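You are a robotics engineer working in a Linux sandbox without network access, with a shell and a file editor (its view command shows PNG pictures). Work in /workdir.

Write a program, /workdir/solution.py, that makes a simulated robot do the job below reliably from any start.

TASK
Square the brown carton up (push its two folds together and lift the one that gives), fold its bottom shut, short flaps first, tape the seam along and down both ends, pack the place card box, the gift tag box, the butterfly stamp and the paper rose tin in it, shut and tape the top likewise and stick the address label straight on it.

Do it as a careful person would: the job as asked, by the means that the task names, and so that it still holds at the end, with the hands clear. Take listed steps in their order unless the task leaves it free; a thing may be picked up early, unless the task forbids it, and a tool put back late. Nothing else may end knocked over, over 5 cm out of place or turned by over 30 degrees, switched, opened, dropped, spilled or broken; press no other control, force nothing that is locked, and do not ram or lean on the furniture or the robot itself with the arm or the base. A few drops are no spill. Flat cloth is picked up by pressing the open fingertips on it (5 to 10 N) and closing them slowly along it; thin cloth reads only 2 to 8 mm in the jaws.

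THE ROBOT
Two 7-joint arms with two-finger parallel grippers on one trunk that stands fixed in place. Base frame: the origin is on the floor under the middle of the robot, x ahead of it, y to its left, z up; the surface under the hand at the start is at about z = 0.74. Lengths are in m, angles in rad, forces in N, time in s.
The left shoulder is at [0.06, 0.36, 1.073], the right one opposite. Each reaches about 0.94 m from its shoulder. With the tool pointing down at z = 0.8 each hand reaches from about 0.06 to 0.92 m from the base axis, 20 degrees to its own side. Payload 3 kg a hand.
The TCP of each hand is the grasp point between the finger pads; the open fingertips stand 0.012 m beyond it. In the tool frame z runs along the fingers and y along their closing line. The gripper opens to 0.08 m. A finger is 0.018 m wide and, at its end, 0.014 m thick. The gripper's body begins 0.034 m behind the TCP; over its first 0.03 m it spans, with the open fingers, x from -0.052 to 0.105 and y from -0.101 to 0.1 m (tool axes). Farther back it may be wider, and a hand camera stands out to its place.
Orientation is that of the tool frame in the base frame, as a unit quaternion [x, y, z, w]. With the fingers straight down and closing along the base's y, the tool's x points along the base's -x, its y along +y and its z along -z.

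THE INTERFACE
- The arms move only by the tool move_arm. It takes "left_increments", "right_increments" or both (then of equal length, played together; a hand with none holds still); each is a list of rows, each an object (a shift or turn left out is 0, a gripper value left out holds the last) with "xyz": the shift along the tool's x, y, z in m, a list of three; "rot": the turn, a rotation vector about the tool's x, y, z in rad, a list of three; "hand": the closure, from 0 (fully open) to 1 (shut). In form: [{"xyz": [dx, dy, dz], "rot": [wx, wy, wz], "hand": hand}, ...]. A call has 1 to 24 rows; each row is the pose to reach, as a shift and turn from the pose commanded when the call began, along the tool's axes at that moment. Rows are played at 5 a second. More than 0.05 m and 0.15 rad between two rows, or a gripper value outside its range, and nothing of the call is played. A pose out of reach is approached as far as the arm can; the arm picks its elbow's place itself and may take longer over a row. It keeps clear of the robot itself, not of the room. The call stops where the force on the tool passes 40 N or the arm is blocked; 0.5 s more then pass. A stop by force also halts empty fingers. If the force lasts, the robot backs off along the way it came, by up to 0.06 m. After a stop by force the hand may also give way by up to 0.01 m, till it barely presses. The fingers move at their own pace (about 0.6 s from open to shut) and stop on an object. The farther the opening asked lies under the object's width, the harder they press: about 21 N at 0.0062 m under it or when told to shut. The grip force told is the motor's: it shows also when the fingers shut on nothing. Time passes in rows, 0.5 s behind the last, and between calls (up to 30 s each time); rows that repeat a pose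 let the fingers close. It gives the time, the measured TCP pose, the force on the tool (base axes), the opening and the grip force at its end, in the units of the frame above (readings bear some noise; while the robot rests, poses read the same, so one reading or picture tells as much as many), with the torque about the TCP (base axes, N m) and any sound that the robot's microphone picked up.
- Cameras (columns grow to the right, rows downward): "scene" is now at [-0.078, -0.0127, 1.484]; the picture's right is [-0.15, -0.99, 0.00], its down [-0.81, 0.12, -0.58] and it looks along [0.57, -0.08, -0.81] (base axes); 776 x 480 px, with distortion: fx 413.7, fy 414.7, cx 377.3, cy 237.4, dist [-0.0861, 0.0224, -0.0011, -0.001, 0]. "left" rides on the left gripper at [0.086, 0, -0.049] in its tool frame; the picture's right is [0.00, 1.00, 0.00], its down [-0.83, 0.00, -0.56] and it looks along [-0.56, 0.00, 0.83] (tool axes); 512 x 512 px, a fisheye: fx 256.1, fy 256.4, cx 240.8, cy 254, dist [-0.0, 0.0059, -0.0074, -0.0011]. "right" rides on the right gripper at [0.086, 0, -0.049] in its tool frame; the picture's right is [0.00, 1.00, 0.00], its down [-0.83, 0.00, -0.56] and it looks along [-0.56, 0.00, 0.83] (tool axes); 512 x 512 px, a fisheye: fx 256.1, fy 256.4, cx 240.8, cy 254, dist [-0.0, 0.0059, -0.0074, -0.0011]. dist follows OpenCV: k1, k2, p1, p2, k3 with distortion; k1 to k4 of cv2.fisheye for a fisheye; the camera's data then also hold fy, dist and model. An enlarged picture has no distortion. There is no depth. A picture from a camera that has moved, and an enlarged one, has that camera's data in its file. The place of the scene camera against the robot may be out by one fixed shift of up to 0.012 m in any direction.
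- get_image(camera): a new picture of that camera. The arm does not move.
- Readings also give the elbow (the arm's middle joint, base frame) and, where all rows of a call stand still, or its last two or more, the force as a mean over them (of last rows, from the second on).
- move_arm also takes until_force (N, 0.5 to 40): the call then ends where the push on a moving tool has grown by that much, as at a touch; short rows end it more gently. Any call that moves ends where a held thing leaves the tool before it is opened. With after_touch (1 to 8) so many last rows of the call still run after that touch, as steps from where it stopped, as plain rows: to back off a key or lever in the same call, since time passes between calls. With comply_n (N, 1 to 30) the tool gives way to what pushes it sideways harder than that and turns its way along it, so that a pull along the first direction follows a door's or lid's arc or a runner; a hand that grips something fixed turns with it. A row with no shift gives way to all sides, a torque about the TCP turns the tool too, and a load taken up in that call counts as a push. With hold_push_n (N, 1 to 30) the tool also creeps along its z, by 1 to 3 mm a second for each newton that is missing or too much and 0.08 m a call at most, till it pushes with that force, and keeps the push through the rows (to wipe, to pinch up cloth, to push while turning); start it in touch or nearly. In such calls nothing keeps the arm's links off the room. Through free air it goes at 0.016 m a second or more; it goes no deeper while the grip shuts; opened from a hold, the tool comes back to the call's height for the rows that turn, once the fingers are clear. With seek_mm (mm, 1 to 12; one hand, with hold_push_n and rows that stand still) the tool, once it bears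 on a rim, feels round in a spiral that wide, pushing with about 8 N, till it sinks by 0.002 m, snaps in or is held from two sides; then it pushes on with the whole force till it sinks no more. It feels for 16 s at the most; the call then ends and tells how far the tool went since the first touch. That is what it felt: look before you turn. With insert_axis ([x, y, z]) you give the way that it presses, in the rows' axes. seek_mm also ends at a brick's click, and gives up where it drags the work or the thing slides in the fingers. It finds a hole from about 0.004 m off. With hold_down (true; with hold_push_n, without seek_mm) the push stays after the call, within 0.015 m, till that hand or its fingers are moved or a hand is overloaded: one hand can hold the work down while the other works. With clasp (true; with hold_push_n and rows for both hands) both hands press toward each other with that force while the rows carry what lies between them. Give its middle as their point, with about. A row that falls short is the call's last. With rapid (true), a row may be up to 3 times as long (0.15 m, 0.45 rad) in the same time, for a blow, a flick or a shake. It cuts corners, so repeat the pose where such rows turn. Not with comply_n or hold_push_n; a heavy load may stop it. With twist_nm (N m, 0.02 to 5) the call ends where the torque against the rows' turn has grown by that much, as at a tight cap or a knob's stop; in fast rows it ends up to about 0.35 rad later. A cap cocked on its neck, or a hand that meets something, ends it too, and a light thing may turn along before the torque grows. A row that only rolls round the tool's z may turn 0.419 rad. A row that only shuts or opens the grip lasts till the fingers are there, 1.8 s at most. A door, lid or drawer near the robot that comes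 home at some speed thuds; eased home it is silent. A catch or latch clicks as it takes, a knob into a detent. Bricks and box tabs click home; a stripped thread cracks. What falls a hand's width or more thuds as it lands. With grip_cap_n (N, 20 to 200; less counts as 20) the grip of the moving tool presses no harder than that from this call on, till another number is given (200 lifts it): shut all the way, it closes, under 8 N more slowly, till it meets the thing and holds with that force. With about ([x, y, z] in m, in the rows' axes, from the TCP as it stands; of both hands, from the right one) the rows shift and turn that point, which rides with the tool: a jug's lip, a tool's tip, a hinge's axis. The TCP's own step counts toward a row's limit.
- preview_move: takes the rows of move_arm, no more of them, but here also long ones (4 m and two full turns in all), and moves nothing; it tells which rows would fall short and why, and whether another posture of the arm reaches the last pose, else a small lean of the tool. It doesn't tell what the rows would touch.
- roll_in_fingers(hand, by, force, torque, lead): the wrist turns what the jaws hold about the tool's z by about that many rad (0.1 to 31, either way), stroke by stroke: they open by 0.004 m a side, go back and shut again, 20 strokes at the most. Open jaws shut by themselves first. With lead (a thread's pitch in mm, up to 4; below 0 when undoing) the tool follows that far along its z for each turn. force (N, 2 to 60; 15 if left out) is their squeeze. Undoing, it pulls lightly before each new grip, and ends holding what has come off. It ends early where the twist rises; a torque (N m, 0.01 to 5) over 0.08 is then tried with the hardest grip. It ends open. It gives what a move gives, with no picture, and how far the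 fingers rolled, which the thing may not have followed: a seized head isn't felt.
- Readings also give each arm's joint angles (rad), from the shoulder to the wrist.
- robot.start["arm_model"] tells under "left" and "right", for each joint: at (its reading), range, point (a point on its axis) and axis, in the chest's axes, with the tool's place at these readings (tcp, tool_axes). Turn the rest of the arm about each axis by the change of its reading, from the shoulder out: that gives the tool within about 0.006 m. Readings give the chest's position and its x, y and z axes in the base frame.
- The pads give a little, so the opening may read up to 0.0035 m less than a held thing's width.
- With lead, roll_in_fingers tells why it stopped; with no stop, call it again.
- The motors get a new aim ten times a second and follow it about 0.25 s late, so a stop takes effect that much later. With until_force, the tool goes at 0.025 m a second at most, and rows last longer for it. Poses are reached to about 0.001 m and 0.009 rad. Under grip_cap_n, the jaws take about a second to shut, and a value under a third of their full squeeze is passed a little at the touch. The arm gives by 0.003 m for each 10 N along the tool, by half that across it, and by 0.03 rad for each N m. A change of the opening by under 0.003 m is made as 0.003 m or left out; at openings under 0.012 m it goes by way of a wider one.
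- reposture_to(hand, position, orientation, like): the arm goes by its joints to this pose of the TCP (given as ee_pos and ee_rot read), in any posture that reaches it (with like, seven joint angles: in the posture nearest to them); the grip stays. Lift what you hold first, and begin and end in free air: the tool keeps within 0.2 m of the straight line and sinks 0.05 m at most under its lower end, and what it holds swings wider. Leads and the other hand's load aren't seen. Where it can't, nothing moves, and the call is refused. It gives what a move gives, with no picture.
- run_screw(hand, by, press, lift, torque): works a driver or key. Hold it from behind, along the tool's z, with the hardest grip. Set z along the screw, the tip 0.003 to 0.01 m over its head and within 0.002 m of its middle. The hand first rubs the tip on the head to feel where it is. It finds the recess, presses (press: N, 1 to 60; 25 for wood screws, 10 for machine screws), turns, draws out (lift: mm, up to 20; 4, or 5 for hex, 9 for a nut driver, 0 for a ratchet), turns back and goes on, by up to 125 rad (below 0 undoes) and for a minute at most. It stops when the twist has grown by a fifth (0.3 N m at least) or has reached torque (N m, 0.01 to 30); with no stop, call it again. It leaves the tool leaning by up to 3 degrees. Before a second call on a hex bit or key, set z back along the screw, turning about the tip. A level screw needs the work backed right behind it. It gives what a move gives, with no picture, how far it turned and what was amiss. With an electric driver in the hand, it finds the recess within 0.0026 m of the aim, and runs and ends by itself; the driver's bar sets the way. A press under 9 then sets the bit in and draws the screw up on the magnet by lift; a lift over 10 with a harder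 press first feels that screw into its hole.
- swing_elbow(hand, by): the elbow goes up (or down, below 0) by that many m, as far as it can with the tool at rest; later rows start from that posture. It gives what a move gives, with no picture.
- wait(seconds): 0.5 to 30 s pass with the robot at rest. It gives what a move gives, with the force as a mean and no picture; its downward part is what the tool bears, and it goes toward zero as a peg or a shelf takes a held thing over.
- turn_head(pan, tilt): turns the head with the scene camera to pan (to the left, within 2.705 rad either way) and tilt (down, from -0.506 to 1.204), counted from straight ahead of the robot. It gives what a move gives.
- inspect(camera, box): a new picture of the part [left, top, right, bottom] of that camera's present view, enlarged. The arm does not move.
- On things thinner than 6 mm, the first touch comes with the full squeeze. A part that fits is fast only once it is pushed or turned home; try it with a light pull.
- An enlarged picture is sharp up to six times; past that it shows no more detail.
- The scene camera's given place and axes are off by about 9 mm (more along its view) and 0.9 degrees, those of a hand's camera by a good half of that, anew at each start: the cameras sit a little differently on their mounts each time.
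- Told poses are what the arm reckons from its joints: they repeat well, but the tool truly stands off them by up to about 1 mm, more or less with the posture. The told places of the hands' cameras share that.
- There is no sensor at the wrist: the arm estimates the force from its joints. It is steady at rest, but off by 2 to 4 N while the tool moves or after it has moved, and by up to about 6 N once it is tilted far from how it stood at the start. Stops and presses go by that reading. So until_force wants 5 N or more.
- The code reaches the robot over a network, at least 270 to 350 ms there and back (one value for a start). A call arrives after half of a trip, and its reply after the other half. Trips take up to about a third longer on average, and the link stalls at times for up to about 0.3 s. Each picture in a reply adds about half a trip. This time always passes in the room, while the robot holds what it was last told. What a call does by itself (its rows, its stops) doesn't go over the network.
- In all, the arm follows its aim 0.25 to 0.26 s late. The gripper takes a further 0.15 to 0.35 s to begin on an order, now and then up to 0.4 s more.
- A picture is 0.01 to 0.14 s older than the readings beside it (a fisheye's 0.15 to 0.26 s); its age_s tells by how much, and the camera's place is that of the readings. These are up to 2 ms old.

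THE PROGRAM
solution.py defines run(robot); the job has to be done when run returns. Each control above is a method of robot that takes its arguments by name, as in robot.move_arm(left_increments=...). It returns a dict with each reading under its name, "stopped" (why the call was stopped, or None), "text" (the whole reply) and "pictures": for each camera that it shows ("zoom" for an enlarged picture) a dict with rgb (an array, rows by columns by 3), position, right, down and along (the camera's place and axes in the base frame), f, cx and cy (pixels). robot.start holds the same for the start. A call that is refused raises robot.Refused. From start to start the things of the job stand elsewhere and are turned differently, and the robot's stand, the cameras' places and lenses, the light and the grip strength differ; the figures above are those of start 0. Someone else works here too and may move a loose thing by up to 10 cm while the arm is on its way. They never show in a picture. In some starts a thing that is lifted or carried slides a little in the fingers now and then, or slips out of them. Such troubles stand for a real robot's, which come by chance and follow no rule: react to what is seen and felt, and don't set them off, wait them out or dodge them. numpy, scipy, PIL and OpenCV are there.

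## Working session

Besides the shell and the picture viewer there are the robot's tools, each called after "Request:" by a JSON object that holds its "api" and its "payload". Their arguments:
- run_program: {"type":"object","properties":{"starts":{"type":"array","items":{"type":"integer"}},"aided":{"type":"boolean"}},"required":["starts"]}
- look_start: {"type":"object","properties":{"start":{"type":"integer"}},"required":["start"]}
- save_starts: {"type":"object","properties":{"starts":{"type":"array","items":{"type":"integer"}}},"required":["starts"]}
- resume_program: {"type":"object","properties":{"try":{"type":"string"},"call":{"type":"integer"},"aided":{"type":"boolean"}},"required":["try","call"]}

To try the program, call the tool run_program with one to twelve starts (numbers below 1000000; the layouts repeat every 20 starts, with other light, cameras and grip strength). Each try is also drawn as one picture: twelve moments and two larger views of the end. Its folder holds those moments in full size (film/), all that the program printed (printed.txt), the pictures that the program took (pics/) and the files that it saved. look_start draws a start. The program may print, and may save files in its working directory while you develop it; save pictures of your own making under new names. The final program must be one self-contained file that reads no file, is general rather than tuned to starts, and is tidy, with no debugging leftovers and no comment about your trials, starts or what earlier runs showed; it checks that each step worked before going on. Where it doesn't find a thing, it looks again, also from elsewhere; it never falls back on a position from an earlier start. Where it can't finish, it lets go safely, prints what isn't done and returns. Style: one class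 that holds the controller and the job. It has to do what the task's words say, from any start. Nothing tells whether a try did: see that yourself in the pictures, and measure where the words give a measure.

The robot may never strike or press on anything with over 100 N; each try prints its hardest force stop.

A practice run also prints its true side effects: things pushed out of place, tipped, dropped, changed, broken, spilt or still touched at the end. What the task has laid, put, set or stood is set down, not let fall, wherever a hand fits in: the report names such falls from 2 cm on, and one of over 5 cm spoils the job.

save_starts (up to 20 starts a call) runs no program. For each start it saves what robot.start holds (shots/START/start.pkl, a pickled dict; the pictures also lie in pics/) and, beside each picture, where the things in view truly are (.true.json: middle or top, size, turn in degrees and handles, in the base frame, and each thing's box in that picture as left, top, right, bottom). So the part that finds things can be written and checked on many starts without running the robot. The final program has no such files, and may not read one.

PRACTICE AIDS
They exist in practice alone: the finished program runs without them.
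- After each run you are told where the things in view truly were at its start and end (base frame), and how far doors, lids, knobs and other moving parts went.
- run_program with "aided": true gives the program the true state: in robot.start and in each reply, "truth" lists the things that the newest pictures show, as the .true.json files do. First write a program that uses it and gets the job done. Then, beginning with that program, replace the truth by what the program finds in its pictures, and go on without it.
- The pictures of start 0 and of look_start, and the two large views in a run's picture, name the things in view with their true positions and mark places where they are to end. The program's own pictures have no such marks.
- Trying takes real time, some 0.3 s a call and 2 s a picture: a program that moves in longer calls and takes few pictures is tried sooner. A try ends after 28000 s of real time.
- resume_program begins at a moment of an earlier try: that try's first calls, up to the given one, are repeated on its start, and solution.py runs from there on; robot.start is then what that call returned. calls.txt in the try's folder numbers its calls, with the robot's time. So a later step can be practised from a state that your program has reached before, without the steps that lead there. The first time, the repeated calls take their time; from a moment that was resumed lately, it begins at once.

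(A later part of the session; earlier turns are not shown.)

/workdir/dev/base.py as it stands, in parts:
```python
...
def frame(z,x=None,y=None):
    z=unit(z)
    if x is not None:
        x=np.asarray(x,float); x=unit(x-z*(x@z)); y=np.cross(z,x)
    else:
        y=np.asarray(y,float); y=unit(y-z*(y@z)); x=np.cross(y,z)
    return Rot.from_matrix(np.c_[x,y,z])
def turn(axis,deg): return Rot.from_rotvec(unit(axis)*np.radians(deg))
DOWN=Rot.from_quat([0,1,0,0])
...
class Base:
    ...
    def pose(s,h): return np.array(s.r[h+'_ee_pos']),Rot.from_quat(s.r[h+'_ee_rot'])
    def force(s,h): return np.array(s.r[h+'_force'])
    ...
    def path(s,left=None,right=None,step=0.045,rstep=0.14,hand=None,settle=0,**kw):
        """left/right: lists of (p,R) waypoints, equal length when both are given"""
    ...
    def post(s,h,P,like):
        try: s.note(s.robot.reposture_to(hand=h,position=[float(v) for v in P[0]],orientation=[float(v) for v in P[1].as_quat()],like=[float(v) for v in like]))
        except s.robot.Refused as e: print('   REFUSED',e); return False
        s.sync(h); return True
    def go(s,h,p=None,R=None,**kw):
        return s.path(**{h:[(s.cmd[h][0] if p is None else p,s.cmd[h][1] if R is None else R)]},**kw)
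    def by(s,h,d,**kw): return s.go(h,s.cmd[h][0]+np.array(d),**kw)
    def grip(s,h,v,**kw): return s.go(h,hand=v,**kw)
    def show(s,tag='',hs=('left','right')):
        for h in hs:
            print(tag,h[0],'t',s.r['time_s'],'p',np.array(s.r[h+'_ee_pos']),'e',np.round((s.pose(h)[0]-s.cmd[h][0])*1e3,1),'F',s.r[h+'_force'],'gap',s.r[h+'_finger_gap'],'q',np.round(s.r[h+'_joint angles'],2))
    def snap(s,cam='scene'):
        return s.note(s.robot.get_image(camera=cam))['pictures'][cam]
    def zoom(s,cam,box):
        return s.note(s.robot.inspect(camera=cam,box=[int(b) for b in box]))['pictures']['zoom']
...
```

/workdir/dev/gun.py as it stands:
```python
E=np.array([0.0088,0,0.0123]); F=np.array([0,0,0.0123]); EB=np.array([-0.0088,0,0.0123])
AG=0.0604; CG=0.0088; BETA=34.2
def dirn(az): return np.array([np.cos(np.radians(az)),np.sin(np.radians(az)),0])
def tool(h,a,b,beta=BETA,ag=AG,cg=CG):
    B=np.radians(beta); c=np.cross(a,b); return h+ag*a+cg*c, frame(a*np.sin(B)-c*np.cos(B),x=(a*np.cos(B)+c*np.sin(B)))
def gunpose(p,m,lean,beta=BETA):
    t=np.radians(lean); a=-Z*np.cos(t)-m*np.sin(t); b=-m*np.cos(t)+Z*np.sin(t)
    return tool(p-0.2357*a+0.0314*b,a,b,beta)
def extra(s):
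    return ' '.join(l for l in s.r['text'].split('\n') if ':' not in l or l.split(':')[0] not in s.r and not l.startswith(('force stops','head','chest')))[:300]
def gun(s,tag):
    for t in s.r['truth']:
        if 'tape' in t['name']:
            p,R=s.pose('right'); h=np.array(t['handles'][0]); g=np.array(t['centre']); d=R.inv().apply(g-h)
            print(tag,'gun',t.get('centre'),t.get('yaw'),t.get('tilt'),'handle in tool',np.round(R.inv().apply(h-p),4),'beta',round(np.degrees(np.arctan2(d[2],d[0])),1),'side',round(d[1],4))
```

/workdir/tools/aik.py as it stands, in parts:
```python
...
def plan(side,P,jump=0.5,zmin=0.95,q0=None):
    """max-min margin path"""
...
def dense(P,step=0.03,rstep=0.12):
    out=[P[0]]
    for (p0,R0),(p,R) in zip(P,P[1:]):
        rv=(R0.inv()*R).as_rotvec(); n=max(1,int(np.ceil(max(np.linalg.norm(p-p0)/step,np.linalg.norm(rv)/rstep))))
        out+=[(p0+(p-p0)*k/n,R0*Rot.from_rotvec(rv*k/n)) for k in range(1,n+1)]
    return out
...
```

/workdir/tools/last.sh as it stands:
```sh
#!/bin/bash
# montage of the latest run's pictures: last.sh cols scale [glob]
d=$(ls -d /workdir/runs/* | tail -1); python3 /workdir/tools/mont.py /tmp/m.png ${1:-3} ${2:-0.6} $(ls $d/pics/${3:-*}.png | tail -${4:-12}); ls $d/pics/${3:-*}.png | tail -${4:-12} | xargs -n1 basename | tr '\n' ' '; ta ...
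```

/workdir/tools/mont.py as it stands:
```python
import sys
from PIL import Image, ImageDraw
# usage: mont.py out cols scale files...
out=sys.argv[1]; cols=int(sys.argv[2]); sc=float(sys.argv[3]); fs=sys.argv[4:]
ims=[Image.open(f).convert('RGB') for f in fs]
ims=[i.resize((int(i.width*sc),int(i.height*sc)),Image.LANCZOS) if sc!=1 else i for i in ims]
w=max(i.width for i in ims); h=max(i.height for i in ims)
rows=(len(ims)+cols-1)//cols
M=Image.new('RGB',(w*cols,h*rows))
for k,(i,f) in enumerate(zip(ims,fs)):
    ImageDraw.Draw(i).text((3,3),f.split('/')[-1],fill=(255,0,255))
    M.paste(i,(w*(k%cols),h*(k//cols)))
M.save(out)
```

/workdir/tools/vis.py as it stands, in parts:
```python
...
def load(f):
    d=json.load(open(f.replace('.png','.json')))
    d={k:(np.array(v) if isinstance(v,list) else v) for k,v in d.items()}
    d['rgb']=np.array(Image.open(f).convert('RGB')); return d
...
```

View /tmp/m.png

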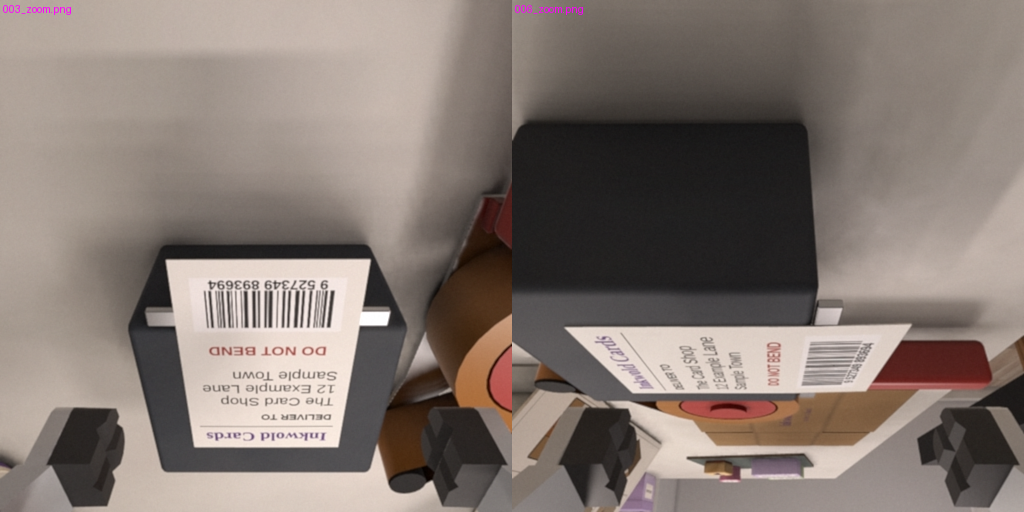

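```bash
cd /workdir; cat > tools/lay.py <<'EOF'
import json,glob
def layout(s):
    T={}
    for f in sorted(glob.glob(f'/workdir/shots/{s}/**/*.true.json',recursive=True)):
        d=json.load(open(f)); d=d if isinstance(d,list) else [v for v in d.values() if isinstance(v,list) and v and isinstance(v[0],dict)][0]
        for t in d: T.setdefault(t['name'],t)
    return T
if __name__=='__main__':
    for s in range(20):
        T=layout(s); f=lambda n:(' %.3f %.3f %4.0f'%(*T[n]['centre'][:2],T[n]['yaw']) if n in T else ' '*16)
        g=[k for k in T if 'tape gun' in k]
        print('%2d'%s,'C',f('brown carton'),'|G',f(g[0]) if g else '','|L',f('address label'),'|Lf',f('carton leaflet'),'|B',f('order board'),'|',[T[n]['size'] for n in ('place card box','butterfly stamp') if n in T] if s<2 else '')
EOF
python3 tools/lay.py
cat > tools/p3.py <<'EOF'
import sys; sys.path.insert(0,'/workdir/tools')
exec(open('/workdir/dev/base.py').read()); exec(open('/workdir/dev/gun.py').read())
from aik import *; from lay import layout
for s in range(20):
    T=layout(s)
    if 'address label' not in T: continue
    t=T['address label']; f=dirn(t['yaw']+90); c=np.array(t['centre']); out=[]
    for d,p in ((f,c-f*0.047),(np.cross(Z,f),c-f*0.047-np.cross(Z,f)*0.028)):
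        for th in (35,45,60):
            z=d*np.cos(np.radians(th))-Z*np.sin(np.radians(th))
            out.append([round(plan(-1,[(p,frame(z,x=sg*np.cross(Z,d)))],zmin=0.9)[0],2) for sg in (1,-1)])
    print(s,c[:2],t['yaw'],' '.join('%5.2f/%5.2f'%tuple(o) for o in out))
EOF
python3 tools/p3.py
```

```text
 0 C  0.365 0.015  -88 |G  0.403 -0.317    3 |L  0.439 -0.511 -108 |Lf  0.714 -0.140  -89 |B  0.527 0.306   -8 | [[0.055, 0.1, 0.032], [0.05, 0.05, 0.026]]
 1 C  0.480 0.110  -83 |G  0.475 -0.219    0 |L  0.504 -0.389 -130 |Lf  0.797 0.002 -103 |B  0.500 0.456   32 | [[0.055, 0.1, 0.032], [0.05, 0.05, 0.026]]
 2 C  0.574 0.091  -74 |G  0.572 -0.292   -2 |L  0.543 -0.468  -89 |Lf                  |B  0.582 0.386  -24 | 
 3 C  0.606 0.066  -86 |G  0.657 -0.336    0 |L  0.580 -0.530  -54 |Lf                  |B                  | 
 4 C  0.508 0.092  -71 |G  0.582 -0.285    5 |L  0.627 -0.475  -59 |Lf                  |B                  | 
 5 C  0.494 0.221  -97 |G  0.504 -0.174   10 |L  0.433 -0.347 -128 |Lf                  |B  0.488 0.499 -170 | 
 6 C  0.590 0.061  -88 |G  0.623 -0.334   -1 |L  0.587 -0.505 -124 |Lf                  |B                  | 
 7 C  0.510 0.070  -90 |G  0.530 -0.290    0 |L  0.544 -0.435  -90 |Lf  0.830 -0.020  -90 |B  0.575 0.426  101 | 
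 8 C                  |G  |L  0.521 -0.468  -83 |Lf                  |B  0.593 0.420  -17 | 
 9 C  0.539 0.087  -99 |G  |L  0.521 -0.459  -68 |Lf  0.795 0.106  -99 |B  0.536 0.383  173 | 
10 C  0.439 0.207  -79 |G  |L  0.406 -0.306  -82 |Lf  0.705 0.156  -89 |B  0.563 0.547 -140 | 
11 C  0.634 0.079  -90 |G  0.626 -0.315   -7 |L  0.632 -0.492 -112 |Lf                  |B  0.658 0.368  123 | 
12 C                  |G  0.477 -0.132   10 |L  0.476 -0.317 -105 |Lf  0.776 0.078  -95 |B                  | 
13 C  0.416 0.106  -80 |G  0.443 -0.210   -6 |L  0.459 -0.399 -115 |Lf  0.748 0.004  -98 |B  0.433 0.448  122 | 
14 C  0.415 0.064  -66 |G  |L  0.499 -0.448  -82 |Lf                  |B  0.484 0.366   81 | 
15 C  0.490 0.012  -77 |G  0.560 -0.345   -3 |L  0.538 -0.516  -81 |Lf  0.760 -0.045  -87 |B  0.605 0.348   94 | 
16 C  0.510 0.170  -90 |G  0.530 -0.190    0 |L  0.544 -0.335  -90 |Lf                  |B                  | 
17 C                  |G  0.526 -0.306    2 |L  0.572 -0.517  -75 |Lf                  |B  0.570 0.333  -81 | 
18 C  0.452 0.010  -79 |G  0.487 -0.323    6 |L  0.501 -0.527  -70 |Lf  0.767 0.033  -94 |B  0.456 0.318  148 | 
19 C  0.356 0.149  -85 |G  |L  0.468 -0.418  -94 |Lf                  |B  0.495 0.444  100 | 
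0 [ 0.439 -0.511] -108.0 -1.00/-1.00  0.05/ 0.05  0.31/ 0.31  0.60/ 0.45  0.53/ 0.46  0.44/ 0.41
1 [ 0.504 -0.389] -130.0  0.44/ 0.40  0.50/ 0.45  0.54/ 0.54  0.35/ 0.36  0.38/ 0.38  0.36/ 0.36
2 [ 0.543 -0.468] -89.0  0.14/ 0.14  0.31/ 0.28  0.56/ 0.57  0.95/ 0.39  0.88/ 0.41  0.77/ 0.57
3 [ 0.58 -0.53] -54.0  0.72/ 0.54  0.72/ 0.63  0.73/ 0.70  0.81/ 0.54  0.94/ 0.60  1.10/ 0.64
4 [ 0.627 -0.475] -59.0  0.78/ 0.47  0.78/ 0.60  0.78/ 0.76  0.80/ 0.42  0.93/ 0.47  1.08/ 0.51
5 [ 0.433 -0.347] -128.0  0.24/ 0.24  0.33/ 0.29  0.41/ 0.41  0.40/ 0.40  0.37/ 0.37  0.38/ 0.38
6 [ 0.587 -0.505] -124.0  0.29/ 0.29  0.45/ 0.45  0.72/ 0.72  0.74/ 0.50  0.71/ 0.61  0.70/ 0.66
7 [ 0.544 -0.435] -90.0  0.01/ 0.01  0.23/ 0.23  0.54/ 0.54  0.88/ 0.36  0.81/ 0.45  0.72/ 0.62
8 [ 0.521 -0.468] -83.0  0.31/ 0.31  0.39/ 0.34  0.54/ 0.54  0.96/ 0.48  0.88/ 0.48  0.76/ 0.50
9 [ 0.521 -0.459] -68.0  0.53/ 0.53  0.54/ 0.55  0.57/ 0.57  1.08/ 0.58  0.99/ 0.60  0.85/ 0.57
10 [ 0.406 -0.306] -82.0 -1.00/-1.00 -1.00/-1.00  0.16/ 0.16  0.41/ 0.40  0.33/ 0.34  0.25/ 0.25
11 [ 0.632 -0.492] -112.0  0.10/ 0.10  0.36/ 0.36  0.80/ 0.80  0.97/ 0.43  0.93/ 0.57  0.89/ 0.76
12 [ 0.476 -0.317] -105.0  0.26/ 0.24  0.28/ 0.28  0.39/ 0.39  0.36/ 0.32  0.34/ 0.32  0.31/ 0.31
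13 [ 0.459 -0.399] -115.0  0.22/ 0.19  0.23/ 0.23  0.34/ 0.34  0.33/ 0.29  0.30/ 0.29  0.27/ 0.27
14 [ 0.499 -0.448] -82.0  0.28/ 0.28  0.33/ 0.31  0.46/ 0.46  0.87/ 0.54  0.79/ 0.51  0.67/ 0.51
15 [ 0.538 -0.516] -81.0  0.49/ 0.49  0.53/ 0.46  0.64/ 0.64  1.10/ 0.48  1.02/ 0.48  0.89/ 0.48
16 [ 0.544 -0.335] -90.0 -1.00/-1.00  0.17/ 0.17  0.51/ 0.51  0.73/ 0.42  0.67/ 0.54  0.62/ 0.57
17 [ 0.572 -0.517] -75.0  0.63/ 0.61  0.68/ 0.56  0.67/ 0.67  1.00/ 0.45  1.10/ 0.48  1.03/ 0.48
18 [ 0.501 -0.527] -70.0  0.59/ 0.59  0.59/ 0.59  0.50/ 0.50  1.08/ 0.63  1.04/ 0.63  0.89/ 0.63
19 [ 0.468 -0.418] -94.0 -1.00/-1.00  0.06/ 0.06  0.32/ 0.32  0.62/ 0.45  0.55/ 0.47  0.45/ 0.43
```

```bash
cd /workdir; cat > dev/e31.py <<'EOF'
def main(robot):
    s=Base(robot)
    L=np.array([0.544,-0.435,0.815]); f=X
    def lab(tag):
        print(tag,[(t['centre'],t['size'],t['yaw'],t['tilt'],t['foot_top_z']) for t in s.r['truth'] if t['name']=='address label'],s.force('right'),s.r['right_finger_gap'],extra(s))
    th=np.radians(50); R=frame(f*np.cos(th)-Z*np.sin(th),x=-Y); tip=L-f*0.042+Z*0.001; p=tip-R.apply(F)
    s.go('right',[0.5,-0.35,1.05],DOWN)
    s.post('right',(p-f*0.03+Z*0.12,R),LIKE); s.show()
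    s.go('right',p-f*0.03+Z*0.04,hand=0.6); s.go('right',p-f*0.03-Z*0.004); s.go('right',p+f*0.008-Z*0.004,step=0.01); s.zoom('right',[140,220,340,420]); lab('at')
    s.go('right',p,hand=0.85,step=0.003); s.zoom('right',[140,220,340,420]); lab('half')
    s.grip('right',1,settle=3); s.zoom('right',[140,220,340,420]); lab('shut')
    s.by('right',-f*0.02+Z*0.01,step=0.005); s.zoom('right',[140,220,340,420]); lab('pull')
    s.by('right',-f*0.03+Z*0.05,step=0.01); s.zoom('right',[110,110,370,370]); lab('pull')
    s.by('right',Z*0.1,step=0.02); s.zoom('right',[110,110,370,370]); lab('up'); s.snap()
EOF
python3 - <<'EOF' >> dev/e31.py
import sys; sys.path.insert(0,'/workdir/tools')
exec(open('/workdir/dev/base.py').read())
from aik import *
th=np.radians(50); R=frame(X*np.cos(th)-Z*np.sin(th),x=-Y); p=np.array([.495,-.435,.825])
b,Q=plan(-1,dense([(p+[-.03,0,.12],R),(p+[-.03,0,0],R),(p,R),(p+[-.05,0,.16],R)])); print('LIKE=',Q[0,:7].round(2).tolist(),'#',b)
EOF
tail -1 dev/e31.py; cat dev/base.py dev/gun.py dev/e31.py > solution.py
```

```text
LIKE= [0.86, -0.49, -1.38, 2.71, -2.24, 0.11, 0.01] # 0.3251512144822566
```

Request:
{"api": "run_program", "payload": {"starts": [7], "aided": true}}

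```text
start 7: the program ran to its end; ended at 23 s after 17 calls; force stops 0; side effects: oc label is still touched; picture: runs/052_start7/film.png
truly, at the start (base frame, m): brown carton middle [0.51, 0.07, 0.742], turned -90.0 degrees; place card box middle [0.523, 0.368, 0.762], turned 101.0 degrees; brown carton inside top [0.465, 0.07, 0.818], turned -90.0 degrees; gift tag box middle [0.502, 0.46, 0.76], turned 101.0 degrees; butterfly stamp middle [0.653, 0.393, 0.759], turned 106.0 degrees; paper rose tin middle [0.635, 0.486, 0.762], turned 101.0 degrees; address label middle [0.544, -0.435, 0.815], turned -90.0 degrees; carton leaflet middle [0.83, -0.02, 0.873], turned -90.0 degrees; brown carton back top flap middle [0.599, -0.08, 0.751], turned to 0.0 degrees (shut 90.0, open 0.0); brown carton back wall middle [0.51, -0.08, 0.751], turned to 178.0 degrees (shut 90.0, open 0.0); red parcel tape gun middle [0.53, -0.29, 0.769], turned 0.0 degrees; order board middle [0.575, 0.426, 0.743], turned 101.0 degrees; brown carton front top flap middle [0.599, 0.07, 0.742], turned to 0.0 degrees (shut 90.0, open 0.0); brown carton back bottom flap middle [0.421, -0.08, 0.751], turned to 0.0 degrees (shut 90.0, open 0.0); brown carton left top flap middle [0.595, 0.105, 0.748], turned to 0.0 degrees (shut 90.0, open 0.0); brown carton left bottom flap middle [0.425, 0.105, 0.748], turned to 0.0 degrees (shut 90.0, open 0.0)
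truly, at the end (base frame, m): brown carton middle [0.51, 0.07, 0.742], turned -90.0 degrees; place card box middle [0.523, 0.368, 0.762], turned 101.0 degrees; brown carton inside top [0.465, 0.07, 0.818], turned -90.0 degrees; gift tag box middle [0.502, 0.46, 0.76], turned 101.0 degrees; butterfly stamp middle [0.653, 0.393, 0.759], turned 106.0 degrees; paper rose tin middle [0.635, 0.486, 0.762], turned 101.0 degrees; address label middle [0.47, -0.436, 0.943], turned -91.0 degrees; label feeder middle [0.57, -0.435, 0.777], turned -90.0 degrees; red parcel tape gun middle [0.53, -0.29, 0.769], turned 0.0 degrees; order board middle [0.575, 0.426, 0.743], turned 101.0 degrees; brown carton right bottom flap middle [0.425, -0.115, 0.744], turned to -0.0 degrees (shut 90.0, open 0.0); brown carton right wall middle [0.51, -0.115, 0.744], turned to 2.0 degrees (shut 90.0, open 0.0); brown carton left bottom flap middle [0.425, 0.105, 0.748], turned to 0.0 degrees (shut 90.0, open 0.0); brown carton back bottom flap middle [0.421, -0.08, 0.751], turned to 0.0 degrees (shut 90.0, open 0.0); brown carton back wall middle [0.51, -0.08, 0.751], turned to 178.0 degrees (shut 90.0, open 0.0); brown carton left wall middle [0.51, 0.105, 0.748], turned to 2.0 degrees (shut 90.0, open 0.0)
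truly, parts that move: brown carton back top flap turns from 90 (shut) to 0 (open) degrees: 0 at the start, 0 to 0 on the way, 0 at the end; brown carton back wall turns from 90 (shut) to 0 (open) degrees: 178 at the start, 178 to 178 on the way, 178 at the end; brown carton front top flap turns from 90 (shut) to 0 (open) degrees: 0 at the start, 0 to 0 on the way, 0 at the end; brown carton back bottom flap turns from 90 (shut) to 0 (open) degrees: 0 at the start, 0 to 0 on the way, 0 at the end; brown carton left top flap turns from 90 (shut) to 0 (open) degrees: 0 at the start, 0 to 0 on the way, 0 at the end; brown carton left bottom flap turns from 90 (shut) to 0 (open) degrees: 0 at the start, 0 to 0 on the way, 0 at the end; brown carton left wall turns from 90 (shut) to 0 (open) degrees: 2 at the start, 2 to 2 on the way, 2 at the end; brown carton front bottom flap turns from 90 (shut) to 0 (open) degrees: 0 at the start, 0 to 0 on the way, 0 at the end
 l t 5.9 p [0.3776 0.3837 1.0492] e [ 0.   0.1 -0.2] F [-0.1, -0.1, -2.5] gap 0.0801 q [-0.14 -0.72  0.06  2.78  0.05  1.08 -0.11]
 r t 5.9 p [ 0.4642 -0.4353  0.9456] e [0. 0. 0.] F [1.6, 0.4, -0.5] gap 0.0801 q [ 0.86 -0.5  -1.38  2.71 -2.21  0.12 -0.04]
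at [([0.544, -0.435, 0.815], [0.076, 0.114, 0.0], -90.0, 0, [0.814, 0.816])] [ 1.2  0.5 -1.5] 0.0325 2.05 times; it has an f, cx and cy of its own
half [([0.54, -0.435, 0.829], [0.076, 0.114, 0.0], -90.0, 22, [0.815, 0.842])] [7.1 0.9 4.8] 0.0098 2.05 times; it has an f, cx and cy of its own
shut [([0.534, -0.435, 0.837], [0.076, 0.114, 0.0], -91.0, 37, [0.815, 0.859])] [ 8.9 -0.4 13.9] 0.0059 2.05 times; it has an f, cx and cy of its own
pull [([0.519, -0.435, 0.826], [0.076, 0.114, 0.0], -90.0, 11, [0.811, 0.841])] [ 1.5 -0.6 -2.1] 0.0003 2.05 times; it has an f, cx and cy of its own
pull [([0.481, -0.436, 0.853], [0.076, 0.114, 0.0], -90.0, 44, [0.815, 0.892])] [ 2.6  1.1 -0.1] 0.0003 1.58 times; it has an f, cx and cy of its own
up [([0.47, -0.436, 0.943], [0.076, 0.114, 0.0], -91.0, 59, [0.895, 0.991])] [ 2.   0.2 -0.9] 0.0003 1.58 times; it has an f, cx and cy of its own
```

```bash
cd /workdir; tools/last.sh 3 0.8 '*' 7
```

```text
007_zoom.png 010_zoom.png 012_zoom.png 014_zoom.png 017_zoom.png 019_zoom.png 020_scene.png 17 22.6 s get_image
```

View /tmp/m.png

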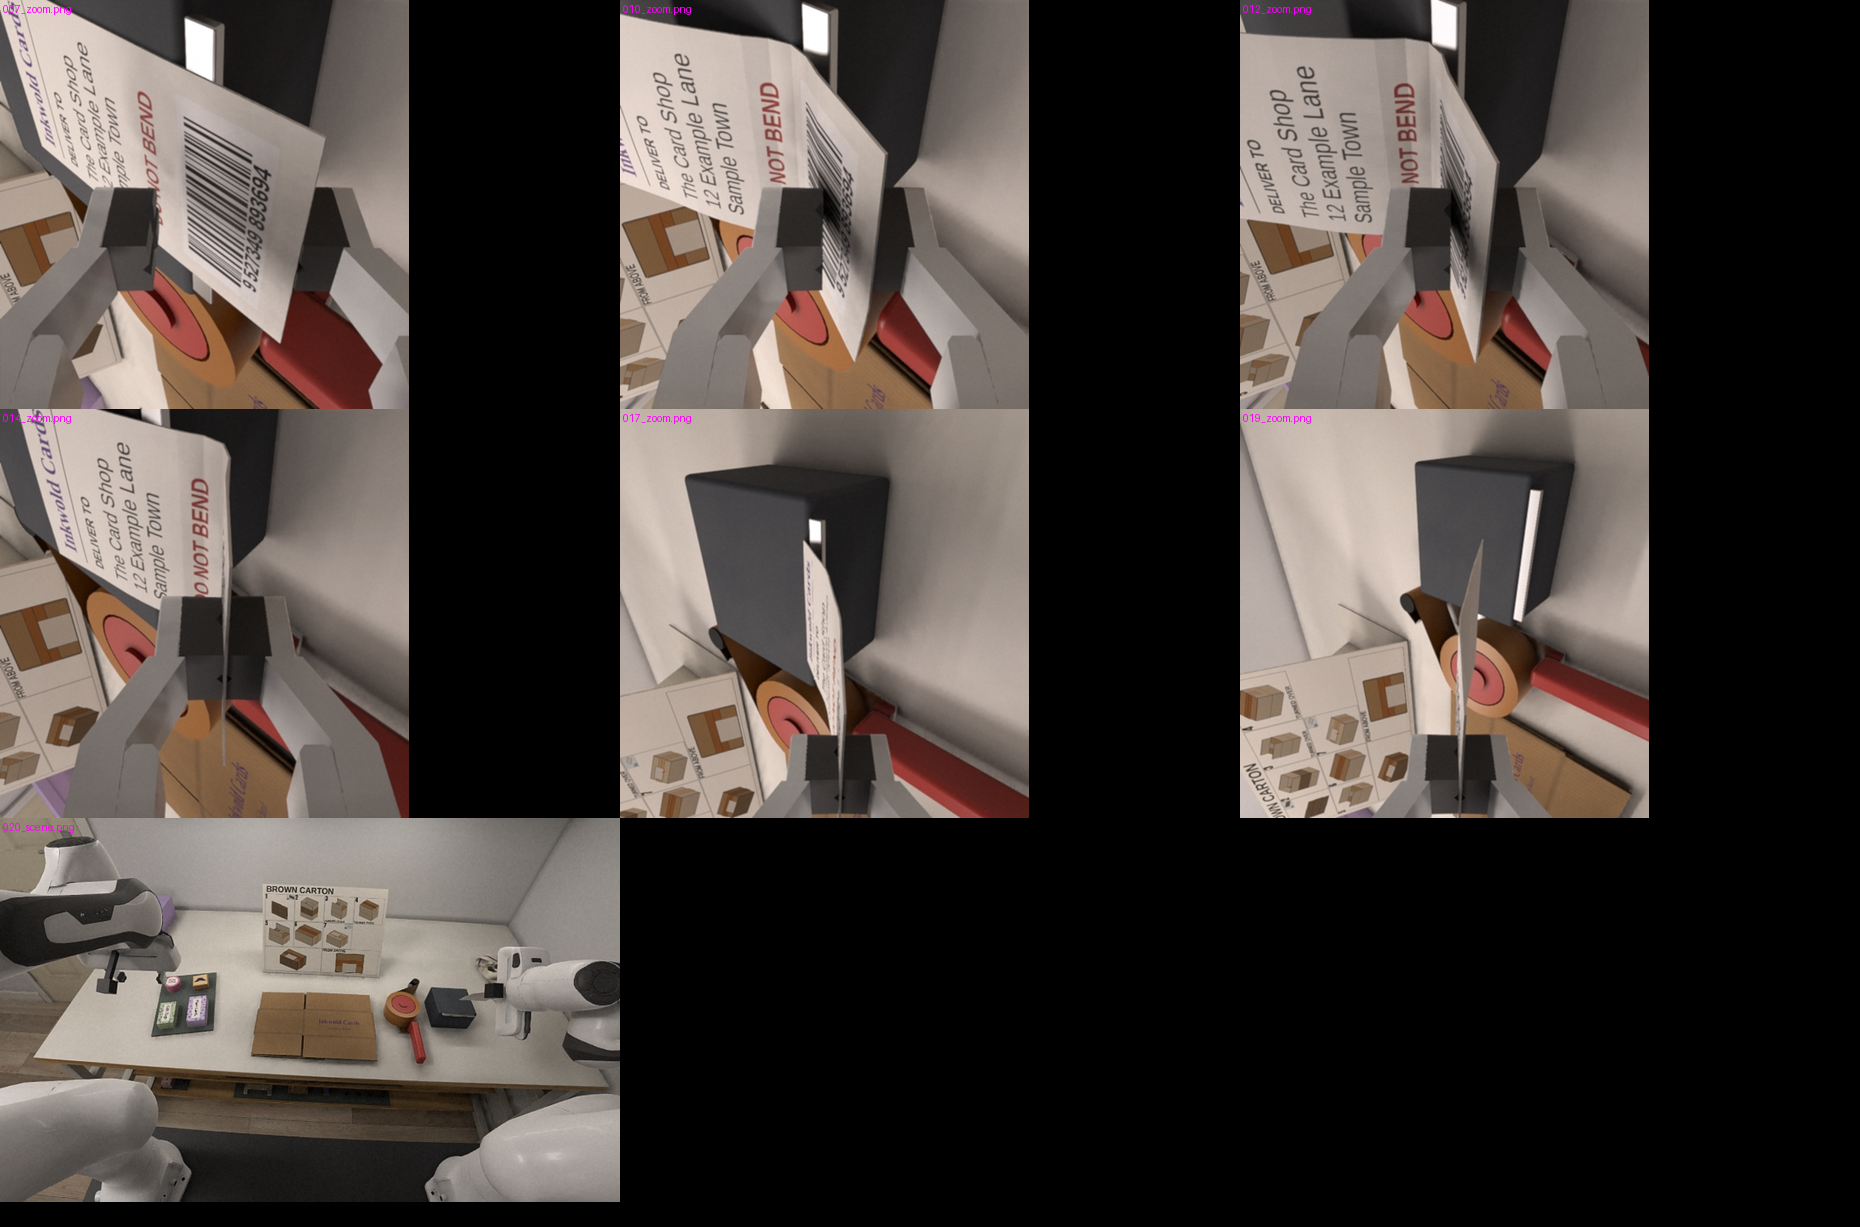

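```bash
cd /workdir
cat > tools/p4.py <<'EOF'
import sys; sys.path.insert(0,'/workdir/tools')
exec(open('/workdir/dev/base.py').read()); exec(open('/workdir/dev/gun.py').read())
from lay import layout
import matplotlib; matplotlib.use('Agg')
EOF
python3 -c "import matplotlib" 2>&1; cat > tools/p4.py <<'EOF'
import sys; sys.path.insert(0,'/workdir/tools')
exec(open('/workdir/dev/base.py').read()); exec(open('/workdir/dev/gun.py').read())
from lay import layout
S=330; tiles=[]
for s in range(20):
    T=layout(s); im=np.full((210,440,3),255,np.uint8)
    px=lambda p:(int(220-(p[1]+0.0)*S),int(200-(p[0]-0.25)*S*0.85/0.85)+10)
    def rect(c,yaw,sx,sy,col,o=(0,0)):
        a,b=dirn(yaw),dirn(yaw+90); c=np.array(c)+a*o[0]+b*o[1]
        cv2.polylines(im,[np.array([px(c+a*i*sx/2+b*j*sy/2) for i,j in ((1,1),(1,-1),(-1,-1),(-1,1))])],True,col,1)
    for n,t in T.items():
        if n=='brown carton': rect(t['centre'],t['yaw'],0.37,0.254,(0,80,160),(0.075,0)); rect(t['centre'],t['yaw'],0.37,0.1,(0,80,160),(0.075,0))
        elif 'tape gun' in n:
            a,b=dirn(t['yaw']),dirn(t['yaw']+90); h=np.array(t['centre'])-0.094*a-0.019*b
            cv2.circle(im,px(h+.1335*a+.026*b),int(.052*S),(0,0,255)); cv2.line(im,px(h-.06*a),px(h+.074*a),(0,0,255),6); cv2.line(im,px(h+.074*a),px(h+.2357*a-.0314*b),(0,0,255),4)
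        elif 'brown' not in n and 'size' in t and 'yaw' in t: rect(t['centre'],t['yaw'],*t['size'][:2],(0,0,0))
    cv2.putText(im,str(s),(5,20),0,0.7,(0,0,0),2); cv2.rectangle(im,(0,0),(439,209),(200,200,200)); tiles.append(im)
cv2.imwrite('/tmp/m.png',np.vstack([np.hstack(tiles[i:i+4]) for i in range(0,20,4)]))
EOF
python3 tools/p4.py
```

```text
Traceback (most recent call last):
  File "<string>", line 1, in <module>
    import matplotlib
ModuleNotFoundError: No module named 'matplotlib'
```

View /tmp/m.png

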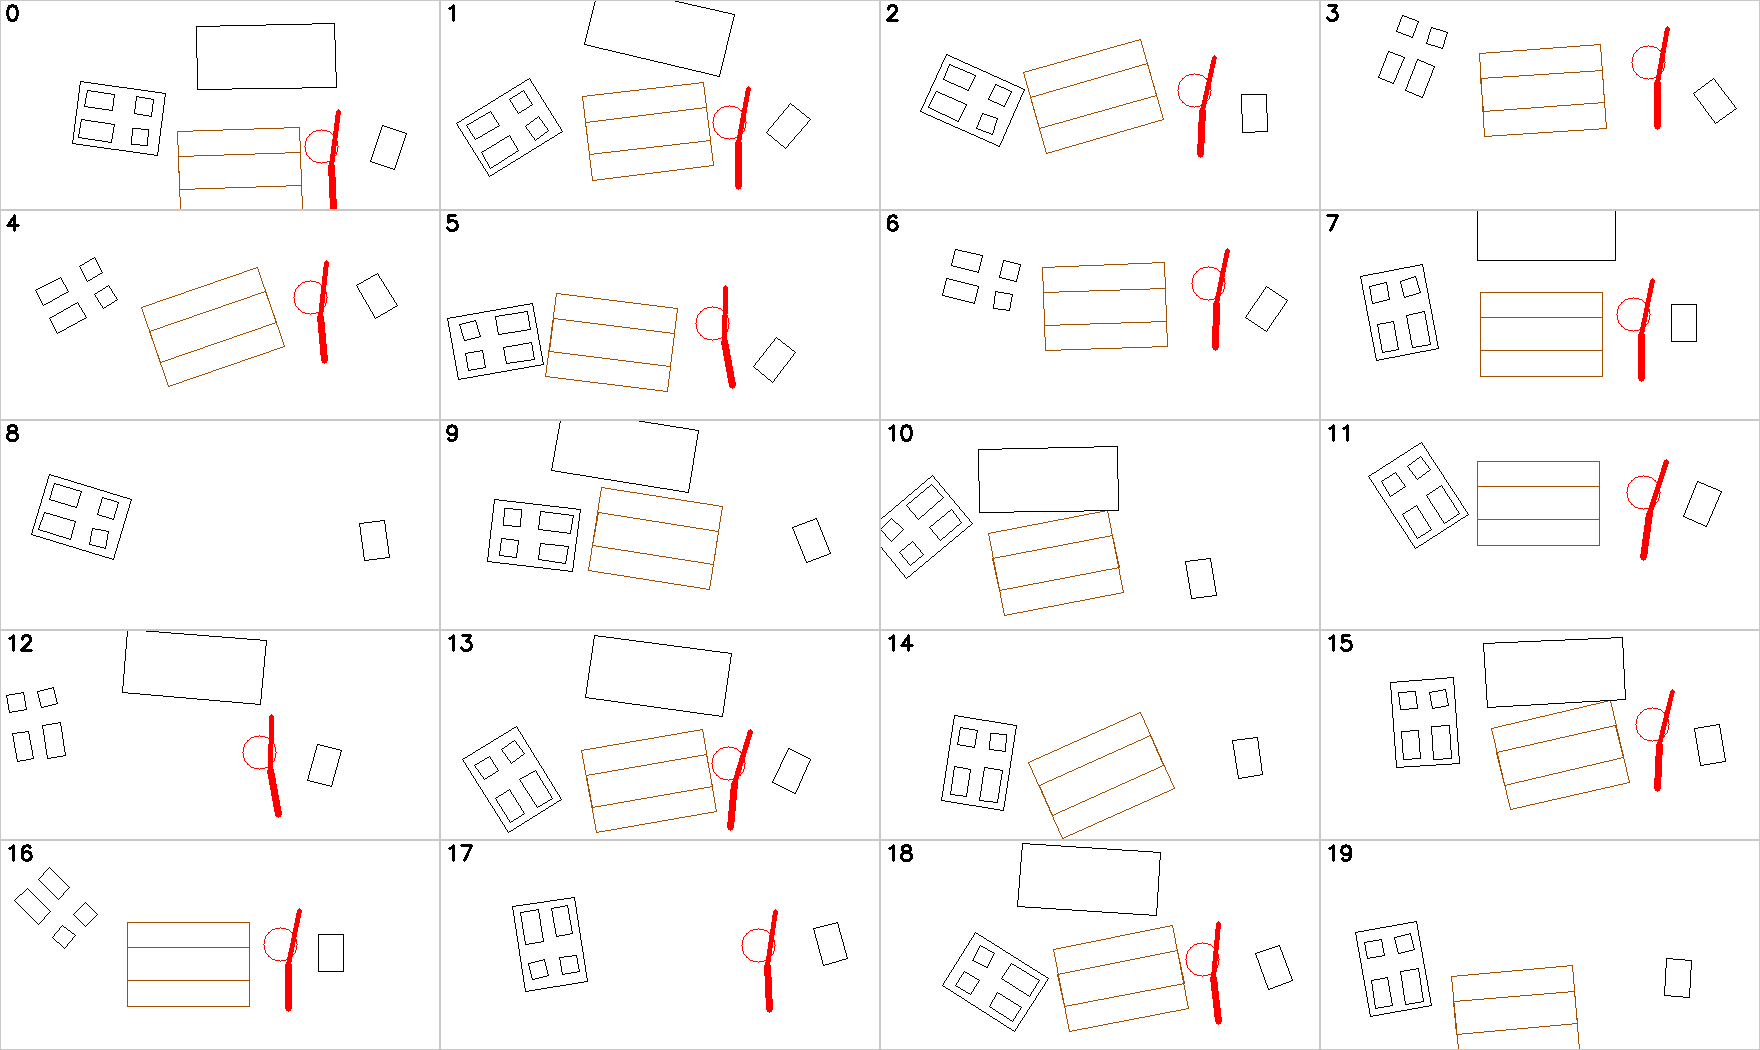

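```bash
cd /workdir; cat > dev/e32.py <<'EOF'
def main(robot):
    s=Base(robot)
    def rep(tag): print(tag,'L',s.force('left'),'R',s.force('right'),s.pose('right')[0],[(t['centre'],t['yaw']) for t in s.r['truth'] if t['name']=='brown carton'])
    C=np.array([0.365,-0.06,0.7525]); R=turn(Z,0)*DOWN
    s.go('right',C+Z*0.15,R,hand=0); s.snap()
    s.go('right',C+Z*0.018); s.go('right',C+Z*0.011,step=0.003); rep('touch')
    s.by('right',Y*0.015,step=0.005); rep('1'); 
    s.by('right',-Z*0.002); rep('press')
    s.by('right',Y*0.015,step=0.005); rep('2');
    s.by('right',-Z*0.002); rep('press')
    s.by('right',-X*0.015,step=0.005); rep('3');
    s.by('right',X*0.015,step=0.005); rep('4');
    s.by('right',Z*0.1); s.snap()
EOF
cat dev/base.py dev/gun.py dev/e32.py > solution.py
```

```text
(no output)
```

Request:
{"api": "run_program", "payload": {"starts": [0], "aided": true}}

```text
start 0: the program ran to its end; ended at 15 s after 12 calls; force stops 0; side effects: none; picture: runs/053_start0/film.png
truly, at the start (base frame, m): brown carton middle [0.365, 0.015, 0.742], turned -88.0 degrees; place card box middle [0.489, 0.374, 0.762], turned -8.0 degrees; brown carton inside top [0.32, 0.013, 0.818], turned -88.0 degrees; gift tag box middle [0.582, 0.364, 0.76], turned -8.0 degrees; butterfly stamp middle [0.471, 0.243, 0.759], turned -3.0 degrees; paper rose tin middle [0.564, 0.23, 0.762], turned -8.0 degrees; address label middle [0.439, -0.511, 0.815], turned -108.0 degrees; carton leaflet middle [0.714, -0.14, 0.873], turned -89.0 degrees; brown carton back top flap middle [0.458, -0.133, 0.751], turned to 0.0 degrees (shut 90.0, open 0.0); order board middle [0.527, 0.306, 0.743], turned -8.0 degrees; brown carton front top flap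 middle [0.453, 0.017, 0.742], turned to 0.0 degrees (shut 90.0, open 0.0); red parcel tape gun middle [0.403, -0.317, 0.769], turned 3.0 degrees; brown carton left top flap middle [0.448, 0.052, 0.748], turned to 0.0 degrees (shut 90.0, open 0.0); brown carton back wall middle [0.369, -0.135, 0.751], turned to 178.0 degrees (shut 90.0, open 0.0); brown carton left wall middle [0.363, 0.05, 0.748], turned to 2.0 degrees (shut 90.0, open 0.0); brown carton back bottom flap middle [0.28, -0.138, 0.751], turned to 0.0 degrees (shut 90.0, open 0.0)
truly, at the end (base frame, m): brown carton middle [0.364, 0.037, 0.742], turned -88.0 degrees; place card box middle [0.489, 0.374, 0.762], turned -8.0 degrees; brown carton inside top [0.319, 0.036, 0.818], turned -88.0 degrees; gift tag box middle [0.582, 0.364, 0.76], turned -8.0 degrees; butterfly stamp middle [0.471, 0.243, 0.759], turned -3.0 degrees; paper rose tin middle [0.564, 0.23, 0.762], turned -8.0 degrees; address label middle [0.439, -0.511, 0.815], turned -108.0 degrees; brown carton back wall middle [0.368, -0.113, 0.751], turned to 178.0 degrees (shut 90.0, open 0.0); brown carton left wall middle [0.363, 0.072, 0.748], turned to 2.0 degrees (shut 90.0, open 0.0); brown carton front bottom flap middle [0.275, 0.035, 0.742], turned to 0.0 degrees (shut 90.0, open 0.0); brown carton back bottom flap middle [0.279, -0.115, 0.751], turned to 0.0 degrees (shut 90.0, open 0.0); brown carton front top flap middle [0.453, 0.04, 0.742], turned to 0.1 degrees (shut 90.0, open 0.0); brown carton back top flap middle [0.457, -0.11, 0.751], turned to 0.0 degrees (shut 90.0, open 0.0); brown carton left bottom flap middle [0.278, 0.07, 0.748], turned to 0.0 degrees (shut 90.0, open 0.0); brown carton left top flap middle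 [0.448, 0.075, 0.748], turned to 0.0 degrees (shut 90.0, open 0.0); red parcel tape gun middle [0.403, -0.317, 0.769], turned 3.0 degrees
truly, parts that move: brown carton back top flap turns from 90 (shut) to 0 (open) degrees: 0 at the start, 0 to 0 on the way, 0 at the end; brown carton front top flap turns from 90 (shut) to 0 (open) degrees: 0 at the start, 0 to 0.1 on the way, 0.1 at the end; brown carton left top flap turns from 90 (shut) to 0 (open) degrees: 0 at the start, 0 to 0 on the way, 0 at the end; brown carton back wall turns from 90 (shut) to 0 (open) degrees: 178 at the start, 178 to 178 on the way, 178 at the end; brown carton left wall turns from 90 (shut) to 0 (open) degrees: 2 at the start, 2 to 2 on the way, 2 at the end; brown carton back bottom flap turns from 90 (shut) to 0 (open) degrees: 0 at the start, 0 to 0 on the way, 0 at the end; brown carton front bottom flap turns from 90 (shut) to 0 (open) degrees: 0 at the start, 0 to 0 on the way, 0 at the end; brown carton left bottom flap turns from 90 (shut) to 0 (open) degrees: 0 at the start, 0 to 0 on the way, 0 at the end
touch L [ 0.  -0.4 -0.2] R [-1.  -1.1  4.4] [ 0.3653 -0.0601  0.7648] [([0.365, 0.015, 0.742], -88.0)]
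1 L [ 0.  -0.4 -0.2] R [ 0.  -1.2  4. ] [ 0.365  -0.0449  0.7645] [([0.365, 0.021, 0.742], -88.0)]
press L [ 0.  -0.4 -0.3] R [-1.8 -2.4  9.1] [ 0.365  -0.0449  0.7644] [([0.365, 0.021, 0.742], -88.0)]
2 L [ 0.  -0.5 -0.3] R [ 0.3 -4.3 10. ] [ 0.3657 -0.0302  0.7646] [([0.365, 0.036, 0.742], -88.0)]
press L [ 0.  -0.5 -0.3] R [ 0.2 -4.9 14.5] [ 0.3657 -0.0301  0.7645] [([0.365, 0.036, 0.742], -88.0)]
3 L [ 0.  -0.4 -0.3] R [ 4.9 -0.1 13.3] [ 0.3524 -0.0286  0.7644] [([0.352, 0.037, 0.742], -88.0)]
4 L [-0.1 -0.2 -0.3] R [-5.5  0.2 13.7] [ 0.364  -0.0284  0.7644] [([0.364, 0.037, 0.742], -88.0)]
```

```bash
cd /workdir
cat tools/vis.py; python3 tools/mont.py /tmp/m.png 4 0.56 $(for s in $(seq 0 19); do ls shots/$s/pics/*scene.png; done)
```

```text
import numpy as np, json, cv2
from PIL import Image
def load(f):
    d=json.load(open(f.replace('.png','.json')))
    d={k:(np.array(v) if isinstance(v,list) else v) for k,v in d.items()}
    d['rgb']=np.array(Image.open(f).convert('RGB')); return d
def project(c,P):
    P=np.asarray(P,float)-c['position']; x,y,z=P@c['right'],P@c['down'],P@c['along']
    z=np.maximum(z,1e-6); x=x/z; y=y/z; k=c.get('dist')
    if c.get('model')=='fisheye':
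        r=np.hypot(x,y)+1e-12; t=np.arctan(r); g=t*(1+k[0]*t**2+k[1]*t**4+k[2]*t**6+k[3]*t**8)/r; x=x*g; y=y*g
    elif k is not None:
        r2=x*x+y*y; g=1+k[0]*r2+k[1]*r2**2+k[4]*r2**3
        x,y=x*g+2*k[2]*x*y+k[3]*(r2+2*x*x),y*g+k[2]*(r2+2*y*y)+2*k[3]*x*y
    return np.stack([c['cx']+c['f']*x,c['cy']+c.get('fy',c['f'])*y],-1)
def ray(c,u,v):
    p=np.array([[[(u-c['cx'])/c['f'],(v-c['cy'])/c.get('fy',c['f'])]]],float)
    if c.get('model')=='fisheye': p=cv2.fisheye.undistortPoints(p,np.eye(3),c['dist'])
    elif c.get('dist') is not None: p=cv2.undistortPoints(p,np.eye(3),c['dist'])
    x,y=p[0,0]; d=c['along']+x*c['right']+y*c['down']; return d/np.linalg.norm(d)
def onz(c,u,v,z):
    d=ray(c,u,v); return c['position']+d*(z-c['position'][2])/d[2]
def tri(obs):
    A=np.zeros((3,3)); b=np.zeros(3)
    for c,u,v in obs:
        d=ray(c,u,v); M=np.eye(3)-np.outer(d,d); A+=M; b+=M@c['position']
    return np.linalg.solve(A,b)
def rect(c,o,ex,ey,w,h,res):
    """image with pixel (i,j) at o+ex*i*res+ey*j*res"""
    I,J=np.meshgrid(np.arange(int(w/res)),np.arange(int(h/res)))
    P=np.array(o)+I[...,None]*res*np.array(ex)+J[...,None]*res*np.array(ey)
    uv=project(c,P).astype(np.float32)
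    return cv2.remap(c['rgb'],uv[...,0],uv[...,1],cv2.INTER_LINEAR)
```

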